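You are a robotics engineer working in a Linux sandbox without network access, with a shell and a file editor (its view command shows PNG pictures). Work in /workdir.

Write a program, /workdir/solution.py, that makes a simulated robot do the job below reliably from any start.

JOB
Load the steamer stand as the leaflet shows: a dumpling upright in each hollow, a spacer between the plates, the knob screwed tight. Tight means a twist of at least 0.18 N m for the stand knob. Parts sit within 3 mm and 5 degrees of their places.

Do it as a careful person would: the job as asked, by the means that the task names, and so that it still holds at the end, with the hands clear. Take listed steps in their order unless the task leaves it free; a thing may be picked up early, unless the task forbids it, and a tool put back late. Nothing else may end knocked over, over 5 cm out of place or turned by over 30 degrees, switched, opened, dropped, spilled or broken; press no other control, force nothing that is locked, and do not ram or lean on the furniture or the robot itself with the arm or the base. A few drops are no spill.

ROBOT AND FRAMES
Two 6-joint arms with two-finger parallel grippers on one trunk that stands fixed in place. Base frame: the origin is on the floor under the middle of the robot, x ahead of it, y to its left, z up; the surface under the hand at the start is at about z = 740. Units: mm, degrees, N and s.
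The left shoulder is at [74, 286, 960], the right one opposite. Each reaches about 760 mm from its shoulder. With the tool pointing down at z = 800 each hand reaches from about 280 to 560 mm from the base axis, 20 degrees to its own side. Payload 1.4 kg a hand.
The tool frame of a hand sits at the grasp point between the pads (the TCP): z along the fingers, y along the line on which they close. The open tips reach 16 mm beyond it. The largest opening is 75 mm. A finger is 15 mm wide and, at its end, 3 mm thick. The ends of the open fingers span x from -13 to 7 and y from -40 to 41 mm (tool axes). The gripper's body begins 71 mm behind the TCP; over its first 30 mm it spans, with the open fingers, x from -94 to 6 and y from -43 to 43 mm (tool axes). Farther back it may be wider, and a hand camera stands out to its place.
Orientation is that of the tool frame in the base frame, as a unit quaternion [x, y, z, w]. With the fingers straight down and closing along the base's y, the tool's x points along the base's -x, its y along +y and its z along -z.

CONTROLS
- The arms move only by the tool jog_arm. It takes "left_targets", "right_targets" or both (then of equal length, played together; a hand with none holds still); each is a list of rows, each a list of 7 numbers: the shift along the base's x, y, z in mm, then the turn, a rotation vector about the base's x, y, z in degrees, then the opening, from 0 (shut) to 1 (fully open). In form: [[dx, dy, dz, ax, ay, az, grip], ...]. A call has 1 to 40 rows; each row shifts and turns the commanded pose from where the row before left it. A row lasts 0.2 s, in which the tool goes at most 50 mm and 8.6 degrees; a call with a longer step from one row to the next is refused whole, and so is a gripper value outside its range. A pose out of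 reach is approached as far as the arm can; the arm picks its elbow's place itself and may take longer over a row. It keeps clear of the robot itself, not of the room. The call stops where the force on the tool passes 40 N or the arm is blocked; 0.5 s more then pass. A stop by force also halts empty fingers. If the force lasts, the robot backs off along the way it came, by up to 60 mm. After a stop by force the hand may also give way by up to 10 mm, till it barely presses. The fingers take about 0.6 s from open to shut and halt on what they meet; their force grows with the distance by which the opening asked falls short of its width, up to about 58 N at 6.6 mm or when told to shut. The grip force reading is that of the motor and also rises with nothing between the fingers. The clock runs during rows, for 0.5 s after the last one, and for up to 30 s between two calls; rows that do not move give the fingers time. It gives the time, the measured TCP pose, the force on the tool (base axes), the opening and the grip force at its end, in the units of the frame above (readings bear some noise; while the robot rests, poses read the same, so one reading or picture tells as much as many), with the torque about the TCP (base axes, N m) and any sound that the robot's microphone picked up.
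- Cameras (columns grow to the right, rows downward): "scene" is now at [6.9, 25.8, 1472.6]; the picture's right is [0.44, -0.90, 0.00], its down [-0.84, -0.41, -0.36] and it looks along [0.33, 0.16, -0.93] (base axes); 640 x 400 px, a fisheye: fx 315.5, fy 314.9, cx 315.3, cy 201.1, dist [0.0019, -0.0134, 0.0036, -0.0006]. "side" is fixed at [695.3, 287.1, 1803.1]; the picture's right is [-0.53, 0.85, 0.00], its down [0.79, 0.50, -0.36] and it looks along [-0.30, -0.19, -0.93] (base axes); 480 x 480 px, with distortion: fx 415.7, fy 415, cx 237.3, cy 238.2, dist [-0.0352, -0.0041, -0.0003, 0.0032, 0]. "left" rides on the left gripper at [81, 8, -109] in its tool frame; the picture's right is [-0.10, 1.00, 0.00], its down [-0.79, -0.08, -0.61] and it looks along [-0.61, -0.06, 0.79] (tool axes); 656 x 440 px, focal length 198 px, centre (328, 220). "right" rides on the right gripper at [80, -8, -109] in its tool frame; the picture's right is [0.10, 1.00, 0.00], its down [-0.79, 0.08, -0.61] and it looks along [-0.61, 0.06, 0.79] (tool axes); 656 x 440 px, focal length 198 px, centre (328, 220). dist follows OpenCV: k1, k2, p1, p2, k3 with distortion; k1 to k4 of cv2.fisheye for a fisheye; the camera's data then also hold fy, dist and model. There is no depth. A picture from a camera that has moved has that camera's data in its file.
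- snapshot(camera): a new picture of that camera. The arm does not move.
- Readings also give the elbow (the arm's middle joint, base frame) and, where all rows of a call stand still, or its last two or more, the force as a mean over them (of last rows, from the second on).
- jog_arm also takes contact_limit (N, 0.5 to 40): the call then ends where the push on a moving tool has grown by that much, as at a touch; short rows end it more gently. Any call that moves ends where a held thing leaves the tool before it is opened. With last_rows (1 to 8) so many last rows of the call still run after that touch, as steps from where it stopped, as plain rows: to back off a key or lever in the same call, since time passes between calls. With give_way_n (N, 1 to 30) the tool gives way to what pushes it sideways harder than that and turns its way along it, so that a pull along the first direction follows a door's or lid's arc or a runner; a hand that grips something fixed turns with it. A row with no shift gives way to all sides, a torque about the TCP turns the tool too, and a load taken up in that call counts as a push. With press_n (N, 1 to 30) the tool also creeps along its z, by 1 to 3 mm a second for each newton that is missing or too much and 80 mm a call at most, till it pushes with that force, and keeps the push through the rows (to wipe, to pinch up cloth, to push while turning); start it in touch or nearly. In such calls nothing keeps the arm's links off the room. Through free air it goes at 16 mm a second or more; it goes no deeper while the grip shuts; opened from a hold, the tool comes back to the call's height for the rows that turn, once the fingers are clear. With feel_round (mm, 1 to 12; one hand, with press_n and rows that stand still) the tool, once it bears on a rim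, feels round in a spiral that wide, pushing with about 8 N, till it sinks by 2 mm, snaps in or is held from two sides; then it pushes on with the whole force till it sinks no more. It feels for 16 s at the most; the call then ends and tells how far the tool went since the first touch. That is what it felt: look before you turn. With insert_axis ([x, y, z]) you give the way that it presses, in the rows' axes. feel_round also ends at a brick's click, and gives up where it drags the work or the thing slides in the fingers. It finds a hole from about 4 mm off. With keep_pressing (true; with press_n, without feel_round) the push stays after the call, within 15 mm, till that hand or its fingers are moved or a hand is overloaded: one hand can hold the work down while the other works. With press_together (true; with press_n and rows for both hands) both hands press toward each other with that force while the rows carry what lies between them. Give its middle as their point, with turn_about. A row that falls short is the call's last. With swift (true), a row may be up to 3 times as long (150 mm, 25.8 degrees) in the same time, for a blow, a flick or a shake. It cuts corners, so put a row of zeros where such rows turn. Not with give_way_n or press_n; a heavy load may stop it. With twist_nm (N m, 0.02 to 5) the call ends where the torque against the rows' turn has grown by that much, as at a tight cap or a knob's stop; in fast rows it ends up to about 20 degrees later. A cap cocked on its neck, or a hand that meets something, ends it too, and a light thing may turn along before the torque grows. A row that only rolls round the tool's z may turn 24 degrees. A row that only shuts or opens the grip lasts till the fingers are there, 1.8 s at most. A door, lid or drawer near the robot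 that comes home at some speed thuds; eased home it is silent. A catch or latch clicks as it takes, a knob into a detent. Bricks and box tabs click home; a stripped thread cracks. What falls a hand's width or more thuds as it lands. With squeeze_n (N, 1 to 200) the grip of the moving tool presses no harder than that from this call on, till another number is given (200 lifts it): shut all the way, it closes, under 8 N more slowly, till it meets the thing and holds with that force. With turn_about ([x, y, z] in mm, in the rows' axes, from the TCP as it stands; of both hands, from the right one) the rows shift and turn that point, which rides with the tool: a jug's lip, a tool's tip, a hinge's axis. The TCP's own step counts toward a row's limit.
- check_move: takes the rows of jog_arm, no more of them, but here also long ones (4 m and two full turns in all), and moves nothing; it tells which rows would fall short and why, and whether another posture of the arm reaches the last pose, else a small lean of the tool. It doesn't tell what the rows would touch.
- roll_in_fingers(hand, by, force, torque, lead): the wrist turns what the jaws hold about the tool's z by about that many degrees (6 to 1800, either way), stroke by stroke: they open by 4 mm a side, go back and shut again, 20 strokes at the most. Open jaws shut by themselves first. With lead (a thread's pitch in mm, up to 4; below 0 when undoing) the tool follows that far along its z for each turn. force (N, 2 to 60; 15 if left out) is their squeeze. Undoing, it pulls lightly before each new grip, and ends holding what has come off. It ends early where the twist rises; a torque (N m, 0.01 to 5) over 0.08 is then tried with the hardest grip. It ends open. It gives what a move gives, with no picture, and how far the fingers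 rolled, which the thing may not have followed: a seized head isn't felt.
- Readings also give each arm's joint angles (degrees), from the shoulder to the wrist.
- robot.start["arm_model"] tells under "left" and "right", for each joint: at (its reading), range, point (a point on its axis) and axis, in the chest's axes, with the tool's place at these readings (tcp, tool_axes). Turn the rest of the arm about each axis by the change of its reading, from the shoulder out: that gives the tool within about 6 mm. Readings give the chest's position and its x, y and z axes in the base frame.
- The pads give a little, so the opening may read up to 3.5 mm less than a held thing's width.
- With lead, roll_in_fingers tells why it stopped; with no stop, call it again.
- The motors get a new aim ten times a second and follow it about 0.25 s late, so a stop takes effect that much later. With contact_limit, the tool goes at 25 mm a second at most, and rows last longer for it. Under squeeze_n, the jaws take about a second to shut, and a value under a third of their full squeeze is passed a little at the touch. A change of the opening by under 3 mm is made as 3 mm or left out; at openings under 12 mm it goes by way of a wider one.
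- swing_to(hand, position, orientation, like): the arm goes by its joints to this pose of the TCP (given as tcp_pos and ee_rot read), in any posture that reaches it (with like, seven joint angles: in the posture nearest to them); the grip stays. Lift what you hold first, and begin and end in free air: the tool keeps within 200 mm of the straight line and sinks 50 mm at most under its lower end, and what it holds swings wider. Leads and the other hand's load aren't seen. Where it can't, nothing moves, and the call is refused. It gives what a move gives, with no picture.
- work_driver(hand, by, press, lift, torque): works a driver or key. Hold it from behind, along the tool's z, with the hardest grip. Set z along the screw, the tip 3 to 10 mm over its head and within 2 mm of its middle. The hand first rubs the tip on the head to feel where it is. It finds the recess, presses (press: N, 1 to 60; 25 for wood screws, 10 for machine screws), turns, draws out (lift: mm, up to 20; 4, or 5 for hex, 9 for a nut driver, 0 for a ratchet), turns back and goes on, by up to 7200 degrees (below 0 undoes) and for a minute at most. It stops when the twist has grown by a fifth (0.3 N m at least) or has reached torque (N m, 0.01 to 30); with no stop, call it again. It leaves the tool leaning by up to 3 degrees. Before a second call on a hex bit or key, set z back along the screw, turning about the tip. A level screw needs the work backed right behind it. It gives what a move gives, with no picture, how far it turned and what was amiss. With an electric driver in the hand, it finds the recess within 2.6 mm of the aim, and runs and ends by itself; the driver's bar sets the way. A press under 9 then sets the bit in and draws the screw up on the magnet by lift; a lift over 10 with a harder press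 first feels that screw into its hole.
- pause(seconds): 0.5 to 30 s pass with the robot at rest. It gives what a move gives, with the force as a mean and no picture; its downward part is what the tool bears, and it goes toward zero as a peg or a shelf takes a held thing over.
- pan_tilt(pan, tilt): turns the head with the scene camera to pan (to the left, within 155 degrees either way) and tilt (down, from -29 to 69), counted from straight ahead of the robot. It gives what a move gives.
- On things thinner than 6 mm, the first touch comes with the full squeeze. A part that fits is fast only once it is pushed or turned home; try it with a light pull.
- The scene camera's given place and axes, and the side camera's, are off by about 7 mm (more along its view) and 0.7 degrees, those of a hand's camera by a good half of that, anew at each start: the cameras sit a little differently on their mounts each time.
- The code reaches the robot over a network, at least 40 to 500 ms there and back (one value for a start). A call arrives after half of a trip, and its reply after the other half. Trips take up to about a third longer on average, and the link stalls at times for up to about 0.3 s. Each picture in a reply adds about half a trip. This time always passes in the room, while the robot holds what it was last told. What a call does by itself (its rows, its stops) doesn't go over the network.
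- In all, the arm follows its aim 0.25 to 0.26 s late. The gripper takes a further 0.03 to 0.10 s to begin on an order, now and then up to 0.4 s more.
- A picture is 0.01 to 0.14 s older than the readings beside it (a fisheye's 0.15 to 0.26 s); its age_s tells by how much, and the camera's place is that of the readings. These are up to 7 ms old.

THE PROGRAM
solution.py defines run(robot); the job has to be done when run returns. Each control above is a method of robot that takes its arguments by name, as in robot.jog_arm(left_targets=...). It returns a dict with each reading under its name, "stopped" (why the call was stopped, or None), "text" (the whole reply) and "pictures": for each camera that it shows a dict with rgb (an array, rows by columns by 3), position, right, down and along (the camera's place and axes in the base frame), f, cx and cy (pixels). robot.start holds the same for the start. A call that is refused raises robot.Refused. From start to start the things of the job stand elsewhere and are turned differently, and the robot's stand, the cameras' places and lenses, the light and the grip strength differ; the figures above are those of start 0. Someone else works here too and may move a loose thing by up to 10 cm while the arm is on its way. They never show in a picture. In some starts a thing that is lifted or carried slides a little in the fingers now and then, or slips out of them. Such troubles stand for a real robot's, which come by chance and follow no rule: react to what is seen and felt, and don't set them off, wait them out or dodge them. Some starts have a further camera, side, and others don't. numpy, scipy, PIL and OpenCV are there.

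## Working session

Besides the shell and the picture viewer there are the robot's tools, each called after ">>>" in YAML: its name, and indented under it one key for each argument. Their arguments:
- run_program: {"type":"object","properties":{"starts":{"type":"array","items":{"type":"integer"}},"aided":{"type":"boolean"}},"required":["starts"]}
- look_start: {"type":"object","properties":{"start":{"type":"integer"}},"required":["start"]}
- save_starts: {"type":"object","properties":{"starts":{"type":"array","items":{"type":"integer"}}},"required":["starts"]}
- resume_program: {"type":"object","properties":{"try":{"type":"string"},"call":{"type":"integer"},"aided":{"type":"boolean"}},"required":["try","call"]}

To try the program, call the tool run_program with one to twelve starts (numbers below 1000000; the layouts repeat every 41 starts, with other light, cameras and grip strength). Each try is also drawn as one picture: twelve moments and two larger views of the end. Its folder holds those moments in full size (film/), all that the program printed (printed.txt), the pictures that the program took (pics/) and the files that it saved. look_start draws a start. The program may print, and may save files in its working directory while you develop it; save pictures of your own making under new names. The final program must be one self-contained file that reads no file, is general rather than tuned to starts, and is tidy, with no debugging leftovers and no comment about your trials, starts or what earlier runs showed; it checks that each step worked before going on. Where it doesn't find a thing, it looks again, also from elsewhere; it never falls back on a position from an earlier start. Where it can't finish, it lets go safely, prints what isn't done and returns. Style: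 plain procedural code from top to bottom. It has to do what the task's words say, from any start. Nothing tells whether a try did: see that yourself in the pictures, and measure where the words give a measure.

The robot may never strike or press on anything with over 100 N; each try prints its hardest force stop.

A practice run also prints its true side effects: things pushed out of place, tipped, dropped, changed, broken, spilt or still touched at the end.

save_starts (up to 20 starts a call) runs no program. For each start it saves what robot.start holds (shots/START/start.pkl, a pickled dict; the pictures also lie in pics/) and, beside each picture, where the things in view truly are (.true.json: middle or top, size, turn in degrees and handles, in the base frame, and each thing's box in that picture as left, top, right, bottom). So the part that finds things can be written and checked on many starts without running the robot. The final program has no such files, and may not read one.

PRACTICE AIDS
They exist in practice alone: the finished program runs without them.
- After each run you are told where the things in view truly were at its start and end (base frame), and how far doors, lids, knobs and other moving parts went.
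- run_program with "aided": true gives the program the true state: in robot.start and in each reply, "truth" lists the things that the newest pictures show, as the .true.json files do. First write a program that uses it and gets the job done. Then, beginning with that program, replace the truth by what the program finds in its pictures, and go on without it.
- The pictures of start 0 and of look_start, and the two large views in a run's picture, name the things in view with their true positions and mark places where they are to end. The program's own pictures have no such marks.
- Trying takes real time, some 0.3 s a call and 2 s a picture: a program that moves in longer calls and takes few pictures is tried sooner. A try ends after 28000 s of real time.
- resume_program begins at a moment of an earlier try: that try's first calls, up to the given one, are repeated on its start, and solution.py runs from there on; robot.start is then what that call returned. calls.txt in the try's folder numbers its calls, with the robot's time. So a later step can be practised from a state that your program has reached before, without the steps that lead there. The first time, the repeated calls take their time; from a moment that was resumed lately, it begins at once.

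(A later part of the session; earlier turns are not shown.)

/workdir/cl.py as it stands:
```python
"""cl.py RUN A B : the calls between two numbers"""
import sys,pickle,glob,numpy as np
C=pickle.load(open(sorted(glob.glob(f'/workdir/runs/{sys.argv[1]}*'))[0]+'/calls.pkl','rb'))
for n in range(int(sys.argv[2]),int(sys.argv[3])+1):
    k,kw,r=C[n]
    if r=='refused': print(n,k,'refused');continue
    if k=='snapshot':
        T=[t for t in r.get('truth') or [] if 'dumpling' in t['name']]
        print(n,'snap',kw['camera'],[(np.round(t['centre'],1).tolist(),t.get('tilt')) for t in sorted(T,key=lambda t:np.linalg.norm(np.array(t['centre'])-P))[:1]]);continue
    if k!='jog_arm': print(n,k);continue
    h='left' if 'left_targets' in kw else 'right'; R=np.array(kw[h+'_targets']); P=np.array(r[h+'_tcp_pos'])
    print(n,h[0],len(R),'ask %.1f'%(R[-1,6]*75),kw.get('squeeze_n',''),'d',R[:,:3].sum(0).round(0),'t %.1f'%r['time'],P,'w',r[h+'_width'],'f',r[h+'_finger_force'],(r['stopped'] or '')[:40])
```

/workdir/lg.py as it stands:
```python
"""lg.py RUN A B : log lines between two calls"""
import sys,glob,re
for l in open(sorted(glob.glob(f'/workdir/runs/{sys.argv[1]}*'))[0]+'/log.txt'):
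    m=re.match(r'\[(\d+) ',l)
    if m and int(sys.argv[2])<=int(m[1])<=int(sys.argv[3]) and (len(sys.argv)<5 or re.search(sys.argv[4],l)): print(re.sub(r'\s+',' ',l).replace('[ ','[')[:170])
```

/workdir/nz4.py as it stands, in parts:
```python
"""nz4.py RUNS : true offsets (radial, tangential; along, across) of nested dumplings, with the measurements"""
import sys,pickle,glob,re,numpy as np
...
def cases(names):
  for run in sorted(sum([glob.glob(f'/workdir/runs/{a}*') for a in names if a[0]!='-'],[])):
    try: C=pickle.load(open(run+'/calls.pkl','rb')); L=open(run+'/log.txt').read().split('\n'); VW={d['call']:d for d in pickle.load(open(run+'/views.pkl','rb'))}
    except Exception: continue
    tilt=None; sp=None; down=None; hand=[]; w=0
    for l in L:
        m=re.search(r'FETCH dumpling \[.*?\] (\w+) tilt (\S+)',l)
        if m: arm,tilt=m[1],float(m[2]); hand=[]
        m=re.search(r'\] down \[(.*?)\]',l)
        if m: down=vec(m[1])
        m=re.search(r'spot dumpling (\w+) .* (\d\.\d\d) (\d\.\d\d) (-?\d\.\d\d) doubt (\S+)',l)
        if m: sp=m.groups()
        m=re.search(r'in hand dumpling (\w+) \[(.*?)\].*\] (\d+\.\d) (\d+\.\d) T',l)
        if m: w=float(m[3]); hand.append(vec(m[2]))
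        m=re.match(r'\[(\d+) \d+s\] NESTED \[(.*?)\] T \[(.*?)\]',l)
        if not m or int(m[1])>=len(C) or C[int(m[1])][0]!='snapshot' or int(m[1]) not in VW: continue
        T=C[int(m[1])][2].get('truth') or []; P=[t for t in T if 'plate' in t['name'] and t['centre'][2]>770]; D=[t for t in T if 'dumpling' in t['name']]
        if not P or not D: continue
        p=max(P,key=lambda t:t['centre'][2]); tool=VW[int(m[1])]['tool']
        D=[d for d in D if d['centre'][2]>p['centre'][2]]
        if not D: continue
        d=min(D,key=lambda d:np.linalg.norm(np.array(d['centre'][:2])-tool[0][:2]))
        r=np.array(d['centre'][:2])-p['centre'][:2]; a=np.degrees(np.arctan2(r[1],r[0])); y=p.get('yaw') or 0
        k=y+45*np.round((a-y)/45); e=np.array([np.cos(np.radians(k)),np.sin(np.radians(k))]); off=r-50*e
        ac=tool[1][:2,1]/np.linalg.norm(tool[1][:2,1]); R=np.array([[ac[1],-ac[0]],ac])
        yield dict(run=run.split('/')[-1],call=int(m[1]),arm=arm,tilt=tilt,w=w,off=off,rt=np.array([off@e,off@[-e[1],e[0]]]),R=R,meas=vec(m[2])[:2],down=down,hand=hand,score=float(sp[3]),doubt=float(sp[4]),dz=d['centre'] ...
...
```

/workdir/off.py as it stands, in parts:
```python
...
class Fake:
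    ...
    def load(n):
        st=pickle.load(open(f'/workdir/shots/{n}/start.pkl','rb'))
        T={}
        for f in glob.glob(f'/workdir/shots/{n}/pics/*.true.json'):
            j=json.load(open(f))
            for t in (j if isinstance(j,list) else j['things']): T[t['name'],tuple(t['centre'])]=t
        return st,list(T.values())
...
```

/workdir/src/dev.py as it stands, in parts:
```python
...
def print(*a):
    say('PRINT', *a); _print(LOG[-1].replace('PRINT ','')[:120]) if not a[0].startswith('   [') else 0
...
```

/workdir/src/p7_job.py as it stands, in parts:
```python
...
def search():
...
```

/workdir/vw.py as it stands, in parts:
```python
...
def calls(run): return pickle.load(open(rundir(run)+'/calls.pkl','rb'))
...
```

```bash
cd /workdir; grep -h POLL runs/041_start55/log.txt; cat > gv.py <<'E'
"""gv.py RUN [variant]: summary of grip variants"""
import sys,glob,re,numpy as np
np.set_printoptions(precision=1,suppress=True,linewidth=200)
S={}
for run in sorted(glob.glob(f'/workdir/runs/{sys.argv[1]}_*')):
    for l in open(run+'/log.txt'):
        m=re.search(r'\] G (\S+) (\w) (\S+) \[.*?\] (\d+) (.*)',l)
        if not m: continue
        G=[(float(a),float(b)) for a,b in re.findall(r'(?:^| )(\d+\.\d)/(\d+\.\d)',m[5])]; S.setdefault(m[1],[]).append((run.split('start')[-1],m[2],m[3],G,m[5]))
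for v,L in sorted(S.items()):
    A=np.array([g for *_,G,_ in L for g in G[:-1] if g[1]>.5] or [(0,0)])
    print(v,'dumplings',len(L),'grips',sum(len(x[3]) for x in L),'w',np.percentile(A[:,0],[1,10,50,90,99]),'f',np.percentile(A[:,1],[1,10,50,90,99]),'stops',sum(x[4].count('!') for x in L),'STOP',sum(x[4].count('STOP') for x in L))
    for s,h,t,G,txt in L:
        z=[w+f for w,f in G]
        if len(sys.argv)>2 and v not in sys.argv[2:]: continue
        print('   ',s,h,t,len(G),'z %.1f..%.1f'%(np.median(z[:3] or [0]),np.median(z[-3:] or [0])),'|',' '.join(re.sub(r'T,.*','',x) for x in txt.split()[-4:])[:100])
E
python gv.py 041
```

```text
[44 107s] POLL None None
[45 109s] POLL 109.2 75.0
[46 110s] POLL 110.3 75.0
A3 dumplings 12 grips 214 w [29.3 30.6 31.2 31.9 33. ] f [2.3 2.9 3.9 4.8 6.2] stops 0 STOP 1
    19 r 0 3 z 30.4..30.4 | 30.8/4.2 30.4/0.0 25.7/2.2
    19 r 0 2 z 31.6..31.6 | 31.2/2.9 0.0/29.2
    22 r 0 32 z 35.0..34.6 | 31.5/3.5 30.0/4.9>30.0/4.7>30.0/5.4 30.8/3.8 30.8/3.8
    22 r 0 2 z 30.8..30.8 | 31.2/3.9 0.0/26.4
    55 r 0 32 z 34.8..34.3 | 30.5/4.2 31.3/2.5>31.3/3.6>31.3/3.5 31.1/3.2 31.0/3.4
    55 r 24 20 z 35.0..34.3 | 32.2/2.3 31.9/15.7 31.0/3.2 30.8/3.5
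    58 r 0 15 z 35.7..35.5 | 31.2/5.2 31.5/4.5 31.5/4.0>30.8/17.7>STOP>29.6/0.0 25.5/2.9
    58 r 24 11 z 34.9..31.2 | 31.2/3.6 30.8/3.9 29.6/0.5 25.1/6.1
    60 l 0 2 z 25.2..25.2 | 30.8/3.8 0.0/15.8
    60 l 24 32 z 36.0..35.6 | 31.2/4.2 31.5/4.2>31.5/4.4>31.5/4.1 31.5/4.1 32.1/3.0
    63 r 0 32 z 35.4..34.9 | 31.0/3.9 31.8/3.1>31.7/3.3>31.8/3.5 31.7/2.9 31.6/3.6
    63 l 24 31 z 35.4..33.2 | 31.3/2.9 28.7/4.7 31.4/1.6>31.4/2.3>31.4/2.1 29.3/3.9
A4 dumplings 12 grips 294 w [28.6 29.6 31.2 31.9 32.3] f [2.6 3.2 4.  5.2 6.6] stops 0 STOP 0
    19 r 0 4 z 33.7..30.6 | 30.8/3.3 30.4/3.3 30.4/0.2 25.4/4.7
    19 l 24 32 z 35.7..36.2 | 30.8/5.0 31.6/4.6>31.6/4.7>31.6/4.5 32.4/3.5 31.6/5.0
    22 r 0 32 z 35.1..34.3 | 30.8/3.7 31.5/2.8>31.5/3.2>31.5/3.7 30.8/4.3 30.8/3.3
    22 l 24 7 z 34.8..30.0 | 29.3/5.8 29.6/5.2 30.0/0.0 25.1/4.5
    55 r 0 32 z 35.1..35.1 | 31.1/4.0 31.1/3.6>31.1/4.1>31.1/3.9 31.1/4.0 31.1/4.1
    55 r 0 32 z 35.1..35.2 | 31.0/4.4 31.1/4.1>31.1/4.2>31.1/3.6 31.1/4.3 31.0/3.9
    58 r 0 25 z 34.2..31.2 | 29.6/5.4>29.6/5.1>29.6/5.1 30.4/3.2 30.4/0.8 25.5/4.6
    58 r 0 32 z 34.8..34.7 | 30.8/4.5 31.5/2.8>31.5/3.1>31.5/3.0 31.2/3.5 31.2/3.8
    60 r 0 32 z 35.2..34.5 | 30.4/3.5 28.8/5.7>28.8/5.7>28.8/5.8 30.1/4.2 28.8/5.9
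    60 r 24 32 z 35.4..35.3 | 31.9/3.1 31.2/4.8>31.2/4.3>31.2/4.5 31.2/4.1 29.9/5.3
    63 r 0 32 z 35.9..35.7 | 32.0/3.3 31.4/3.7>31.4/4.1>31.4/3.8 31.6/4.5 31.7/4.0
    63 r 0 2 z 29.9..29.9 | 30.7/4.4 24.1/0.6
P32.3 dumplings 12 grips 98 w [29.4 31.2 31.9 32.7 32.7] f [0.8 1.3 2.2 4.4 8.2] stops 62 STOP 0
    19 r 0 5 z 33.7..33.2 | 30.8/2.9! 32.0/9.1 31.6/1.6! 31.6/1.6!
    19 r 24 3 z 32.7..32.7 | 32.4/6.3 32.4/0.1 32.4/0.3
    22 r 0 32 z 35.0..33.8 | 32.3/2.4! 31.9/1.9!>31.9/1.7>31.9/2.5 32.3/1.9! 32.3/0.6
    22 r 24 5 z 35.2..32.0 | 31.9/3.3! 32.7/2.3 31.9/0.1! 31.9/0.0
    55 r 0 0 z 0.0..0.0 | not where it was
    55 r 24 6 z 32.5..32.3 | 31.9/0.1 32.0/0.6 32.0/0.3 32.2/0.1
    58 r 0 13 z 33.6..34.2 | 32.7/1.3 31.9/1.4! 32.3/1.9! 42.2/0.1!
    58 r 0 12 z 34.3..32.4 | 31.5/1.4! 28.9/7.8! 32.3/0.0 32.3/0.1
    60 r 0 5 z 32.6..32.3 | 32.3/0.4 32.3/0.3 32.3/0.0 32.3/0.0
    60 l 24 5 z 35.8..32.6 | 31.9/3.6!! 31.9/4.1!! 32.6/0.0!! 32.1/0.1
    63 r 0 2 z 32.5..32.5 | 32.3/0.0 32.5/0.1
    63 r 0 10 z 35.8..33.0 | 31.2/4.3! 31.2/4.4! 32.8/0.0! 32.8/0.2
P33.3 dumplings 12 grips 123 w [30.8 31.6 32.7 33.5 34.2] f [0.7 1.3 1.9 3.2 8. ] stops 53 STOP 0
    19 r 0 11 z 34.6..33.2 | 33.5/0.2 33.1/0.3 33.1/0.1 33.1/0.1
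    19 r 0 15 z 35.5..34.3 | 32.0/2.0! 34.3/14.7 34.3/0.0 32.0/2.1
    22 r 0 6 z 35.0..34.5 | 33.4/1.5! 34.2/6.8! 32.7/1.6! 33.1/1.4!>33.1/1.3
    22 r 0 6 z 35.1..33.2 | 33.8/1.3 33.8/1.3 33.1/0.0 33.1/0.1
    55 r 0 6 z 34.9..33.7 | 32.2/2.1 33.4/1.9! 33.6/0.1 33.6/0.1
    55 r 24 6 z 34.4..33.0 | 33.0/0.5 32.2/5.0 32.9/0.1 32.9/0.1
    58 r 0 8 z 33.7..33.3 | 33.1/0.3 33.1/0.9>33.1/0.0 33.1/0.1 33.1/0.2
    58 r 24 32 z 35.3..34.3 | 32.7/1.8! 33.1/1.5!>33.1/1.4>33.1/1.6 32.7/1.6! 32.3/1.8!
    60 r 0 5 z 33.7..33.3 | 33.0/0.1 33.0/0.7 33.0/0.3 33.2/0.1
    60 r 0 15 z 35.4..33.8 | 33.7/0.5 33.7/0.5 33.7/0.0 33.7/0.1
    63 r 0 8 z 34.7..33.6 | 33.1/0.7 33.3/1.0>33.3/1.2 33.6/0.0 33.6/0.0
    63 r 24 5 z 34.8..33.8 | 33.2/1.9! 31.8/3.0 33.0/0.1 33.8/0.0
Q33.3 dumplings 12 grips 180 w [31.6 31.9 32.7 33.4 33.4] f [0.7 1.2 1.9 2.9 3.9] stops 153 STOP 0
    19 r 0 2 z 33.2..33.2 | 33.1/0.1! 33.1/0.0
    19 r 24 6 z 34.3..32.9 | 33.1/1.3! 32.8/1.4! 32.8/0.0 32.8/0.1
    22 r 0 4 z 35.0..33.8 | 33.1/1.9! 33.4/1.6! 33.8/0.0 33.8/0.0
    22 r 24 8 z 34.5..33.1 | 33.4/1.6! 33.1/0.0! 32.7/0.2 33.1/0.1
    55 r 0 32 z 35.4..34.7 | 33.4/2.0! 32.2/3.0!>32.3/2.4>32.3/2.5 32.4/2.3! 31.4/2.8
    55 r 0 11 z 34.6..33.7 | 33.4/1.3! 33.4/1.1! 33.5/0.2 33.5/0.1
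    58 r 0 32 z 35.0..34.7 | 32.7/1.4! 33.1/1.8!>33.1/1.4>33.1/1.7 33.1/1.2! 33.4/1.3!
    58 r 24 0 z 0.0..0.0 | not where it was
    60 r 0 10 z 34.6..33.8 | 32.3/1.5! 31.5/7.0! 33.7/0.0 33.7/0.1
    60 r 0 11 z 34.9..33.8 | 33.7/0.2 33.7/0.3 33.7/0.1 33.7/0.1
    63 l 0 32 z 34.6..34.1 | 32.4/1.3! 32.5/1.4!>32.5/2.2>32.5/1.9 32.6/1.5! 32.6/1.5!
    63 l 24 32 z 34.6..34.1 | 31.9/2.5! 33.2/1.5!>33.2/1.1>33.2/1.0 32.4/1.7! 32.7/1.3!
Q34.3 dumplings 12 grips 189 w [32.3 32.7 33.4 34.3 34.6] f [0.6 0.9 1.6 2.5 3.6] stops 147 STOP 1
    19 l 0 24 z 35.2..34.8 | 33.9/0.7! 34.3/1.6!>34.7/0.0>34.7/0.1 34.7/0.1 34.7/0.1
    19 l 24 30 z 35.6..34.1 | 33.1/1.6! 33.1/1.7! 33.9/0.2! 33.9/0.1
    22 l 0 11 z 35.6..34.7 | 32.7/1.5! 34.6/0.7 32.3/2.2! 34.6/0.1!
    22 l 24 17 z 35.3..34.7 | 34.6/0.9>STOP>34.6/0.4>34.6/1.0 30.4/5.2! 34.6/0.1 34.6/0.0
    55 r 0 3 z 34.2..34.2 | 34.2/0.6 34.1/0.0 34.1/0.1
    55 r 24 32 z 35.3..35.7 | 33.0/2.1! 34.3/1.7!>34.3/1.6>34.3/1.5 33.2/2.5! 33.4/1.6!
    58 r 0 6 z 35.2..33.9 | 34.2/1.1 34.6/0.6 33.8/0.0 33.8/0.1
    58 r 24 16 z 35.4..34.3 | 33.1/2.2! 34.2/1.1!>34.2/1.6>34.2/1.5 34.2/0.1 34.2/0.0
    60 r 0 4 z 35.9..34.7 | 34.5/1.4 33.7/4.7! 34.1/0.4 34.1/0.6
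    60 r 24 12 z 35.5..33.9 | 34.5/1.5 32.6/2.6! 33.9/0.0! 33.9/0.0
    63 r 0 2 z 34.5..34.5 | 34.5/0.0 34.5/0.0
    63 r 24 32 z 35.0..34.4 | 32.7/1.4! 32.6/1.5>32.7/1.7>32.7/2.3 32.9/1.5 34.1/0.5
```

```bash
cd /workdir && python - <<'E'
import glob,re
R={}
for run in sorted(glob.glob('runs/041_*')):
    sp=[]
    for l in open(run+'/log.txt'):
        m=re.search(r'spot dumpling (\w+) .* (\d\.\d\d) (\d\.\d\d) (-?\d\.\d\d) doubt',l)
        if m: sp.append(m[3])
        m=re.search(r'\] G (\S+) (\w) (\S+) \[.*?\] (\d+)',l)
        if m: R.setdefault(m[1],[]).append('%s:%s(%s)'%(run[-2:],m[4],sp[-1] if sp else '')); sp=[]
for k in sorted(R): print(k,' '.join(R[k]))
E
grep -n "G A3" runs/041_start19/log.txt runs/041_start60/log.txt | cut -c1-150
```

```text
A3 19:3(0.41) 19:2(1.00) 22:32(1.00) 22:2(1.00) 55:32(1.00) 55:20(0.79) 58:15(0.56) 58:11(0.55) 60:2(1.00) 60:32(0.82) 63:32(1.00) 63:31(1.00)
A4 19:4(0.64) 19:32(1.00) 22:32(1.00) 22:7(0.38) 55:32(1.00) 55:32(1.00) 58:25(0.55) 58:32(1.00) 60:32(1.00) 60:32(0.86) 63:32(1.00) 63:2(0.56)
P32.3 19:5(1.00) 19:3(0.64) 22:32(1.00) 22:5(0.55) 55:0(0.16) 55:6(0.63) 58:13(1.00) 58:12(0.71) 60:5(0.55) 60:5(0.47) 63:2(0.74) 63:10(0.66)
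P33.3 19:11(0.79) 19:15(1.00) 22:6(1.00) 22:6(0.61) 55:6(0.86) 55:6(0.61) 58:8(0.69) 58:32(0.79) 60:5(0.70) 60:15(0.62) 63:8(0.90) 63:5(0.58)
Q33.3 19:2(0.82) 19:6(0.61) 22:4(0.85) 22:8(0.64) 55:32(1.00) 55:11(0.88) 58:32(1.00) 58:0(0.29) 60:10(0.93) 60:11(0.74) 63:32(1.00) 63:32(0.75)
Q34.3 19:24(0.96) 19:30(0.82) 22:11(0.97) 22:17(0.91) 55:3(0.95) 55:32(0.79) 58:6(0.78) 58:16(0.75) 60:4(0.86) 60:12(0.71) 63:2(1.00) 63:32(0.82)
runs/041_start19/log.txt:27:[68 138s] G A3 r 0 [ 344. -194.] 3 30.8/4.2 30.4/0.0 25.7/2.2
runs/041_start19/log.txt:95:[288 421s] G A3 r 0 [405. -62.] 2 31.2/2.9 0.0/29.2
runs/041_start60/log.txt:70:[347 535s] G A3 l 0 [339.  15.] 2 30.8/3.8 0.0/15.8
runs/041_start60/log.txt:157:[897 1306s] G A3 l 24 [488.  16.] 32 31.5/5.0 31.7/3.9 33.0/3.0 31.2/4.8 31.5/4.1 31.5/4.4>31.5/3.9T,[2.8,0.6,0.7],tilt,0
```

```bash
cd /workdir && cat > gs3.py <<'E'
"""gs3.py RUNS : soft grips as sequences of calls; prints those that lose width+force"""
import sys,pickle,glob,numpy as np
def grips(names):
  for run in sorted(sum([glob.glob(f'/workdir/runs/{a}*') for a in names],[])):
    try: C=pickle.load(open(run+'/calls.pkl','rb'))
    except Exception: continue
    sq={'left':200,'right':200}; ask={'left':75,'right':75}; cur={}; t=0
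    for n,(k,kw,r) in enumerate(C):
        if r=='refused': continue
        dt=r['time']-t if 'time' in r else 0; t=r.get('time',t)
        if k!='jog_arm': continue
        h='left' if 'left_targets' in kw else 'right'; R=np.array(kw[h+'_targets']); a=R[-1,6]*75; sq[h]=kw.get('squeeze_n',sq[h])
        if a==0 and ask[h]>35 and sq[h]<7: cur[h]=dict(run=run[-11:],n=n,sq=sq[h],s=[],P=np.array(r[h+'_tcp_pos']))
        if h in cur:
            if a>35: yield cur.pop(h)
            else: cur[h]['s'].append((a,len(R),dt,r[h+'_width'],r[h+'_finger_force'],bool(r['stopped'])))
        ask[h]=a
fmt=lambda g:'%s %d sq%g '%(g['run'],g['n'],g['sq'])+' '.join('[%.1f x%d %.1fs %.1f/%.1f%s]'%(*s[:5],'!'*s[5]) for s in g['s'][:6])
if __name__=='__main__':
    prev=None
    for g in grips(sys.argv[1:]):
        z=g['s'][-1][3]+g['s'][-1][4]
        if (z<32.3 or g['s'][-1][3]<27.5) and (prev is None or prev[0]>33 or np.linalg.norm(prev[1]-g['P'])>20): print(fmt(g))
        prev=z,g['P']
E
python gs3.py 041; echo; python gs3.py 033 028 | cut -c1-200 | head -40
```

```text
041_start19 59 sq3 [0.0 x1 1.9s 31.6/10.3] [30.0 x1 1.2s 30.4/0.0]
041_start19 149 sq4 [0.0 x1 1.7s 32.4/2.4] [30.8 x1 0.6s 30.4/0.2!]
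041_start19 285 sq3 [0.0 x1 3.8s 0.0/29.2]
041_start22 643 sq3 [0.0 x1 3.9s 0.0/26.4]
041_start22 740 sq4 [0.0 x1 2.2s 31.5/2.2] [29.9 x1 1.4s 30.0/0.0]
041_start58 173 sq4 [0.0 x1 1.8s 32.3/2.1] [30.7 x1 0.6s 30.4/0.8!]
041_start58 348 sq3 [0.0 x1 1.8s 31.5/5.2] [29.9 x1 0.7s 31.5/4.0] [29.9 x4 2.1s 30.8/17.7] [29.9 x6 1.6s 29.6/0.0!]
041_start58 853 sq3 [0.0 x1 2.0s 31.2/10.1] [29.6 x1 1.2s 29.6/0.5]
041_start60 344 sq3 [0.0 x1 3.7s 0.0/15.8]
041_start63 591 sq4 [0.0 x1 2.5s 26.3/0.4] [0.0 x1 1.4s 24.6/5.7] [24.2 x1 1.3s 24.1/0.6]

033_start11 197 sq3 [0.0 x5 2.5s 32.0/3.5] [0.0 x1 0.8s 32.0/2.9] [31.6 x2 1.1s 32.0/3.1] [31.6 x8 2.2s 31.2/0.0!] [31.6 x1 1.6s 31.2/0.1]
033_start11 511 sq3 [0.0 x5 2.5s 31.6/2.4] [0.0 x1 0.8s 31.6/3.3] [0.0 x2 1.1s 31.6/2.7] [0.0 x8 3.2s 0.0/7.2!] [0.0 x1 1.5s 0.0/7.3]
033_start11 622 sq3 [0.0 x5 2.5s 31.2/3.1] [0.0 x1 0.8s 31.2/2.8] [30.8 x2 1.1s 31.2/2.6] [30.8 x8 2.2s 31.2/3.0] [30.8 x38 3.0s 30.8/0.1!] [30.8 x1 1.5s 30.8/0.1]
033_start11 808 sq3 [0.0 x5 3.0s 27.2/13.4] [0.0 x1 1.3s 25.0/6.8] [0.0 x1 0.9s 25.0/6.4] [0.0 x1 0.8s 25.0/6.5]
033_start11 1470 sq3 [0.0 x5 2.6s 31.4/4.4] [0.0 x1 0.9s 31.4/4.0] [31.0 x2 1.0s 31.4/3.9] [31.0 x8 2.4s 29.6/0.1!] [31.0 x1 1.6s 29.6/0.1]
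033_start11 1608 sq3 [0.0 x5 3.2s 29.6/14.8] [0.0 x1 1.4s 27.6/5.5] [0.0 x1 0.8s 27.6/5.6] [27.2 x2 1.6s 27.2/0.2] [27.2 x1 0.8s 27.4/0.5]
033_start12 1845 sq3 [0.0 x5 4.7s 0.0/0.1] [0.0 x1 1.1s 0.0/0.4]
033_start16 983 sq3 [0.0 x5 2.8s 30.9/3.2] [0.0 x1 1.0s 30.9/2.9] [30.5 x2 1.1s 30.9/3.3] [30.5 x8 2.3s 29.2/3.1!] [30.5 x36 8.0s 31.6/0.1] [30.5 x8 2.9s 30.6/1.3]
033_start16 1818 sq3 [0.0 x5 2.6s 31.3/3.1] [0.0 x1 1.0s 31.3/2.7] [0.0 x2 1.1s 31.3/2.5] [0.0 x8 2.5s 31.3/2.5] [0.0 x37 3.6s 15.0/0.1!] [0.0 x1 2.0s 0.0/0.0]
033_start46 173 sq3 [0.0 x5 2.8s 30.8/3.3] [0.0 x1 0.9s 30.8/3.5] [30.4 x2 1.1s 30.8/3.7] [30.4 x8 2.3s 30.8/3.7] [30.4 x37 4.7s 30.0/0.1!] [30.4 x1 1.8s 30.0/0.1]
033_start46 1217 sq3 [0.0 x5 2.8s 31.1/3.6] [0.0 x1 0.9s 31.1/3.8] [0.0 x8 2.9s 25.5/6.0] [0.0 x36 8.0s 26.0/5.9] [0.0 x8 2.3s 26.0/5.2] [0.0 x3 2.3s 26.0/6.0]
033_start46 1483 sq3 [0.0 x5 2.8s 30.8/4.2] [0.0 x1 0.9s 30.8/3.9] [30.4 x2 1.1s 30.8/4.1] [30.4 x8 2.4s 30.8/4.1] [30.4 x36 2.5s 31.4/0.1!] [30.4 x1 1.9s 31.4/0.0]
033_start46 1814 sq3 [0.0 x5 3.6s 26.3/18.1] [0.0 x1 1.5s 24.6/5.9] [0.0 x1 1.0s 24.6/6.7] [0.0 x2 1.1s 24.9/6.1] [0.0 x1 1.0s 25.2/6.2]
/033_start5 529 sq3 [0.0 x5 2.9s 30.3/3.2] [0.0 x1 1.1s 30.3/3.6] [0.0 x8 2.2s 18.5/0.1!] [0.0 x1 2.0s 0.0/40.3]
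/033_start5 601 sq3 [0.0 x5 2.8s 31.1/3.2] [0.0 x1 1.1s 31.1/3.4] [0.0 x2 1.2s 31.1/3.2] [0.0 x8 2.6s 31.1/2.7] [0.0 x37 5.7s 0.0/0.0!] [0.0 x1 2.0s 0.0/0.1]
/033_start5 1446 sq3 [0.0 x5 2.8s 31.4/4.2] [0.0 x1 1.1s 31.4/4.3] [0.0 x2 1.2s 31.4/4.0] [0.0 x8 2.7s 24.8/0.0!] [0.0 x1 2.0s 0.0/35.8]
/033_start5 1531 sq3 [0.0 x5 3.4s 28.9/6.1] [0.0 x1 1.0s 28.9/6.1] [0.0 x2 1.8s 25.5/6.0] [0.0 x1 1.0s 25.9/5.6]
/033_start5 1700 sq3 [0.0 x5 4.6s 0.0/40.8] [0.0 x1 1.3s 0.0/41.6]
033_start57 336 sq3 [0.0 x5 2.6s 31.1/3.0] [0.0 x1 0.9s 31.1/2.9] [30.7 x2 1.0s 31.1/3.4] [30.7 x8 2.3s 31.1/3.3] [30.7 x36 2.4s 30.7/0.0!] [30.7 x1 1.6s 30.7/0.1]
033_start57 620 sq3 [0.0 x5 2.7s 30.2/2.4] [0.0 x1 0.8s 30.2/2.0] [0.0 x2 1.0s 30.2/2.0] [0.0 x8 2.3s 30.2/2.6] [0.0 x36 2.7s 13.7/0.2!] [0.0 x1 1.6s 0.0/18.8]
033_start57 838 sq3 [0.0 x5 2.6s 31.5/2.6] [0.0 x1 0.8s 31.5/2.3] [31.1 x2 1.1s 31.5/1.7] [31.1 x8 2.4s 29.4/0.1!] [31.1 x1 1.5s 29.4/0.1]
033_start57 990 sq3 [0.0 x5 2.5s 31.7/3.5] [0.0 x1 0.8s 31.7/4.0] [0.0 x8 2.6s 14.0/0.1!] [0.0 x1 1.5s 0.0/11.4]
033_start57 1132 sq3 [0.0 x5 2.6s 30.6/3.6] [0.0 x1 0.9s 30.6/3.9] [0.0 x2 1.0s 30.6/3.5] [0.0 x8 2.8s 26.7/11.2] [0.0 x36 7.8s 25.4/6.3] [0.0 x8 2.3s 25.4/5.8]
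033_start57 1547 sq3 [0.0 x5 2.4s 31.9/3.6] [0.0 x1 0.8s 31.9/3.2] [0.0 x2 1.1s 31.9/2.8] [0.0 x8 2.4s 14.8/0.2!] [0.0 x1 1.7s 0.0/0.0]
033_start57 1723 sq3 [0.0 x5 2.7s 30.7/3.2] [0.0 x1 0.8s 30.7/3.6] [30.3 x2 1.1s 30.7/3.6] [30.3 x8 2.3s 31.3/0.1!] [30.3 x1 1.8s 31.3/0.0]
```

```bash
cd /workdir && python cl.py 041_start19 276 288 2>&1 | tail -13; python lg.py 041_start19 270 290 | cut -c1-170; python cl.py 041_start22 636 646 2>&1 | tail -11;  python lg.py 041_start22 630 648 | cut -c1-170
```

```text
276 r 5 ask 50.0  d [ -5.  -3. -31.] t 404.6 [416.6 -58.2 762.9] w 50.3 f 0.0 
277 r 5 ask 50.0  d [ 3.  3. 33.] t 406.2 [415.4 -58.3 780.7] w 50.3 f 0.1 
278 r 6 ask 50.0  d [ -5.  -3. -31.] t 407.9 [415.  -58.9 765.7] w 50.3 f 0.1 
279 r 1 ask 50.0  d [0. 0. 0.] t 408.7 [414.8 -59.  765.8] w 50.3 f 0.0 
280 r 1 ask 50.0  d [7. 1. 4.] t 409.5 [422.6 -56.1 770.9] w 50.3 f 0.1 
281 r 1 ask 0.0 3.0 d [0. 0. 0.] t 411.3 [422.3 -56.5 770.5] w 32.0 f 8.5 
282 r 1 ask 30.4  d [0. 0. 0.] t 412.1 [422.3 -56.4 770.5] w 31.2 f 2.9 
283 r 1 ask 50.0  d [0. 0. 0.] t 413.1 [422.3 -56.4 770.4] w 50.3 f 0.0 
284 r 1 ask 50.0  d [8. 3. 5.] t 413.8 [429.5 -52.3 776.2] w 50.3 f 0.0 
285 r 1 ask 0.0  d [0. 0. 0.] t 417.6 [429.1 -53.1 776. ] w 0.0 f 29.2 
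286 r 1 ask 50.0  d [0. 0. 0.] t 418.8 [429.1 -53.2 775.9] w 49.9 f 0.1 
287 r 8 ask 50.0  d [11.  6. 67.] t 420.9 [432.1 -52.3 817.4] w 49.9 f 0.2 
288 snap right [([406.0, -63.0, 764.0], 0)]
[273 401s] HELD BACK [0.35 -1.72 1.94 -0.62 0.42 1.17] [1. 1. 1. -1. -0. 0.] 
[274 401s] spot dumpling True (array([412.64, -58.38, 744. ]), array([-0.11, 0.14, 0. ]), 0) 1.00 1.00 0.76 doubt 0.16 T [0.4 -0.6 0. ] tilt 0 
[275 403s] HELD BACK [0.62 -2.01 2.57 -1.24 1.16 1.34] [0. -1. 1. -1. 0. 0.] 
[276 405s] HELD BACK [0.64 -2.07 2.62 -1.23 1.14 1.37] [0. 1. -1. 1. 0. 0.] 
[276 405s] down [-3.71 -0.62 4.4 ] [-2.3 -1. 0.9] 
[277 406s] HELD BACK [0.63 -1.79 2.46 -1.13 1.09 1.47] [0. -1. 1. -1. 0. 0.] 
[278 408s] HELD BACK [0.68 -1.88 2.46 -1.15 1.11 1.52] [0. 1. -1. 1. 0. 0.] 
[278 408s] down [-2.16 0.05 1.57] [-2.1 -1.4 1.4] 
[287 421s] HELD BACK [0.16 -1.86 2.45 -1.17 0.17 0.49] [0. -1. -1. 1. 0. 0.] 
[288 421s] spot dumpling True (array([405.46, -62.34, 744. ]), array([-7.19, -3.96, 0. ]), 0) 1.00 1.00 0.74 doubt 0.16 T [0.5 -0.7 0. ] tilt 0 
[288 421s] G A3 r 0 [405. -62.] 2 31.2/2.9 0.0/29.2 
636 r 1 ask 50.0  d [0. 0. 0.] t 954.9 [376.8 -61.7 766.9] w 50.5 f 0.1 
637 r 1 ask 50.0  d [8. 0. 2.] t 956.0 [383.9 -59.3 769.5] w 50.5 f 0.1 
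638 r 1 ask 0.0 3.0 d [0. 0. 0.] t 958.0 [384.3 -59.4 769.5] w 33.1 f 11.4 
639 r 1 ask 0.0  d [0. 0. 0.] t 958.9 [384.3 -59.4 769.4] w 31.2 f 3.7 
640 r 1 ask 29.6  d [0. 0. 0.] t 959.8 [384.3 -59.4 769.4] w 31.2 f 3.9 
641 r 1 ask 50.0  d [0. 0. 0.] t 961.0 [384.4 -59.3 769.4] w 50.2 f 0.1 
642 r 1 ask 50.0  d [8. 2. 3.] t 962.0 [391.6 -56.7 772.8] w 50.2 f 0.0 
643 r 1 ask 0.0  d [0. 0. 0.] t 965.9 [391.8 -57.5 772. ] w 0.0 f 26.4 
644 r 1 ask 50.0  d [0. 0. 0.] t 967.3 [391.9 -57.5 771.9] w 50.2 f 0.0 
645 r 8 ask 50.0  d [11.  5. 62.] t 969.6 [394.7 -56.3 812.4] w 50.2 f 0.1 
646 snap right [([367.0, -81.0, 764.0], 0)]
[630 945s] HELD BACK [1.12 -1.53 1.48 -0.61 1.29 1.03] [0. -1. 1. -1. 0. 1.] 
[631 946s] HELD BACK [0.94 -1.53 1.62 -0.84 1.06 1.03] [0. 1. -1. 1. 0. 1.] 
[631 946s] down [-3.58 1.74 3.61] [-1.2 -1.9 1.2] 
[632 948s] HELD BACK [1.07 -1.7 1.79 -0.77 1.18 1.21] [0. -1. 1. -1. 0. 1.] 
[633 950s] HELD BACK [1.06 -1.8 2.04 -0.84 1.14 1.01] [0. 1. -1. 1. 0. 1.] 
[633 950s] down [-3.51 0.22 2.04] [-2.4 -1.7 -0.5] 
[634 952s] HELD BACK [0.98 -1.79 1.86 -0.62 1.15 1.15] [0. -1. 1. -1. 0. 1.] 
[635 954s] HELD BACK [0.93 -1.63 1.81 -0.58 0.97 1.13] [0. 1. -1. 1. 0. 1.] 
[635 954s] down [-1.52 -0.43 0.61] [-1.3 -1.8 0. ] 
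[645 970s] HELD BACK [0.16 -2.04 2.33 -1.17 0.23 0.58] [0. -1. -1. 1. 0. 0.] 
[646 970s] spot dumpling True (array([366.36, -80.56, 744. ]), array([-12.12, -17.87, 0. ]), 0) 1.00 1.00 0.78 doubt 0.24 T [0.6 -0.4 0. ] tilt 0 
[646 970s] G A3 r 0 [366. -81.] 2 31.2/3.9 0.0/26.4 
```

```bash
cd /workdir && python lg.py 041_start19 150 275 'HELD|G |PRINT' | cut -c1-150 | awk 'NR<=8 || /HELD| G /' | head -32; python cl.py 041_start19 196 216 2>&1 | cut -c1-130
```

```text
[150 237s] PRINT [150] stopped in row 1 (right hand): the held thing left the tool; the commanded pose is now the measured one 
[157 245s] G A4 r 0 [343. -58.] 4 30.8/3.3 30.4/3.3 30.4/0.2 25.4/4.7 
[166 257s] PRINT [166] stopped in row 1 (right hand): the held thing left the tool; the commanded pose is now the measured one 
[169 260s] PRINT [169] stopped in row 1 (right hand): the held thing left the tool; the commanded pose is now the measured one 
[176 268s] PRINT [176] stopped in row 1 (right hand): the held thing left the tool; the commanded pose is now the measured one 
[180 273s] PRINT [180] stopped in row 1 (right hand): the held thing left the tool; the commanded pose is now the measured one 
[183 276s] G P32.3 r 0 [413. -128.] 5 31.6/1.7! 30.8/2.9! 32.0/9.1 31.6/1.6! 31.6/1.6! 
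[187 292s] HELD BACK [-0.09 -1.3 1.34 -1.01 0.43 0.95] [1. 1. 1. -1. -0. 0.] 
[190 295s] HELD BACK [-0.09 -1.06 1.91 -1.31 0.81 1.04] [-0. 1. -1. 1. 0. 0.] 
[269 385s] G Q34.3 l 0 [345. 15.] 24 34.3/1.5! 32.8/2.0! 33.9/1.3! 33.1/2.0! 33.1/1.8! 33.1/1.8!>33.1/1.2T,[-1.1,-0.4,-0.5],tilt,1>33.1/2.0 33.1/1.5! 
[273 401s] HELD BACK [0.35 -1.72 1.94 -0.62 0.42 1.17] [1. 1. 1. -1. -0. 0.] 
[275 403s] HELD BACK [0.62 -2.01 2.57 -1.24 1.16 1.34] [0. -1. 1. -1. 0. 0.] 
196 l 1 ask 34.3  d [0. 0. 0.] t 302.6 [340.4   2.6 769.6] w 32.8 f 2.0 stopped in row 1 (left hand): the held t
197 l 1 ask 50.0  d [0. 0. 0.] t 303.5 [340.4   2.6 769.6] w 49.9 f 0.0 
198 l 3 ask 50.0  d [ 6. -1. 12.] t 304.7 [341.9   3.6 771.8] w 49.9 f 0.1 
199 l 1 ask 34.3  d [0. 0. 0.] t 305.8 [341.9   3.5 771.9] w 33.9 f 1.3 stopped in row 1 (left hand): the held t
200 l 1 ask 50.0  d [0. 0. 0.] t 306.9 [341.2   3.7 771.3] w 49.9 f 0.0 
201 l 1 ask 34.3  d [0. 0. 0.] t 307.9 [341.4   4.1 771.3] w 33.1 f 2.0 stopped in row 1 (left hand): the held t
202 l 1 ask 50.0  d [0. 0. 0.] t 308.8 [341.3   3.8 771.3] w 50.3 f 0.1 
203 l 3 ask 50.0  d [-5. -4. -5.] t 310.0 [339.3   1.1 771.7] w 50.3 f 0.1 
204 l 1 ask 34.3  d [0. 0. 0.] t 311.0 [339.3   1.  771.6] w 33.1 f 1.8 stopped in row 1 (left hand): the held t
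205 l 1 ask 50.0  d [0. 0. 0.] t 311.9 [340.3   1.3 772. ] w 49.9 f 0.0 
206 l 1 ask 34.3  d [0. 0. 0.] t 312.9 [340.3   1.2 772.1] w 33.1 f 1.8 stopped in row 1 (left hand): the held t
207 l 4 ask 34.3  d [ 7. -4. 48.] t 314.3 [343.1   1.1 806. ] w 33.1 f 1.2 
208 snap left [([345.0, 6.0, 797.0], 1)]
209 l 6 ask 34.3  d [ -8.  13. -59.] t 316.6 [340.4   4.8 771.3] w 33.1 f 2.0 
210 l 1 ask 50.0  d [0. 0. 0.] t 317.6 [339.5   5.4 768.8] w 50.3 f 0.0 
211 l 3 ask 50.0  d [ 4. -3.  3.] t 318.7 [340.4   6.8 768.8] w 50.3 f 0.0 
212 l 1 ask 34.3  d [0. 0. 0.] t 319.7 [340.9   7.3 768.8] w 33.1 f 1.5 stopped in row 1 (left hand): the held t
213 l 1 ask 50.0  d [0. 0. 0.] t 320.7 [340.7   6.9 769.1] w 50.3 f 0.1 
214 l 1 ask 34.3  d [0. 0. 0.] t 321.6 [340.5   6.7 769.1] w 32.8 f 2.1 stopped in row 1 (left hand): the held t
215 l 1 ask 50.0  d [0. 0. 0.] t 322.6 [340.4   6.6 769.1] w 49.5 f 0.0 
216 l 8 ask 50.0  d [ 8. -3. 63.] t 324.7 [342.3   7.5 816.9] w 49.5 f 0.0 
```

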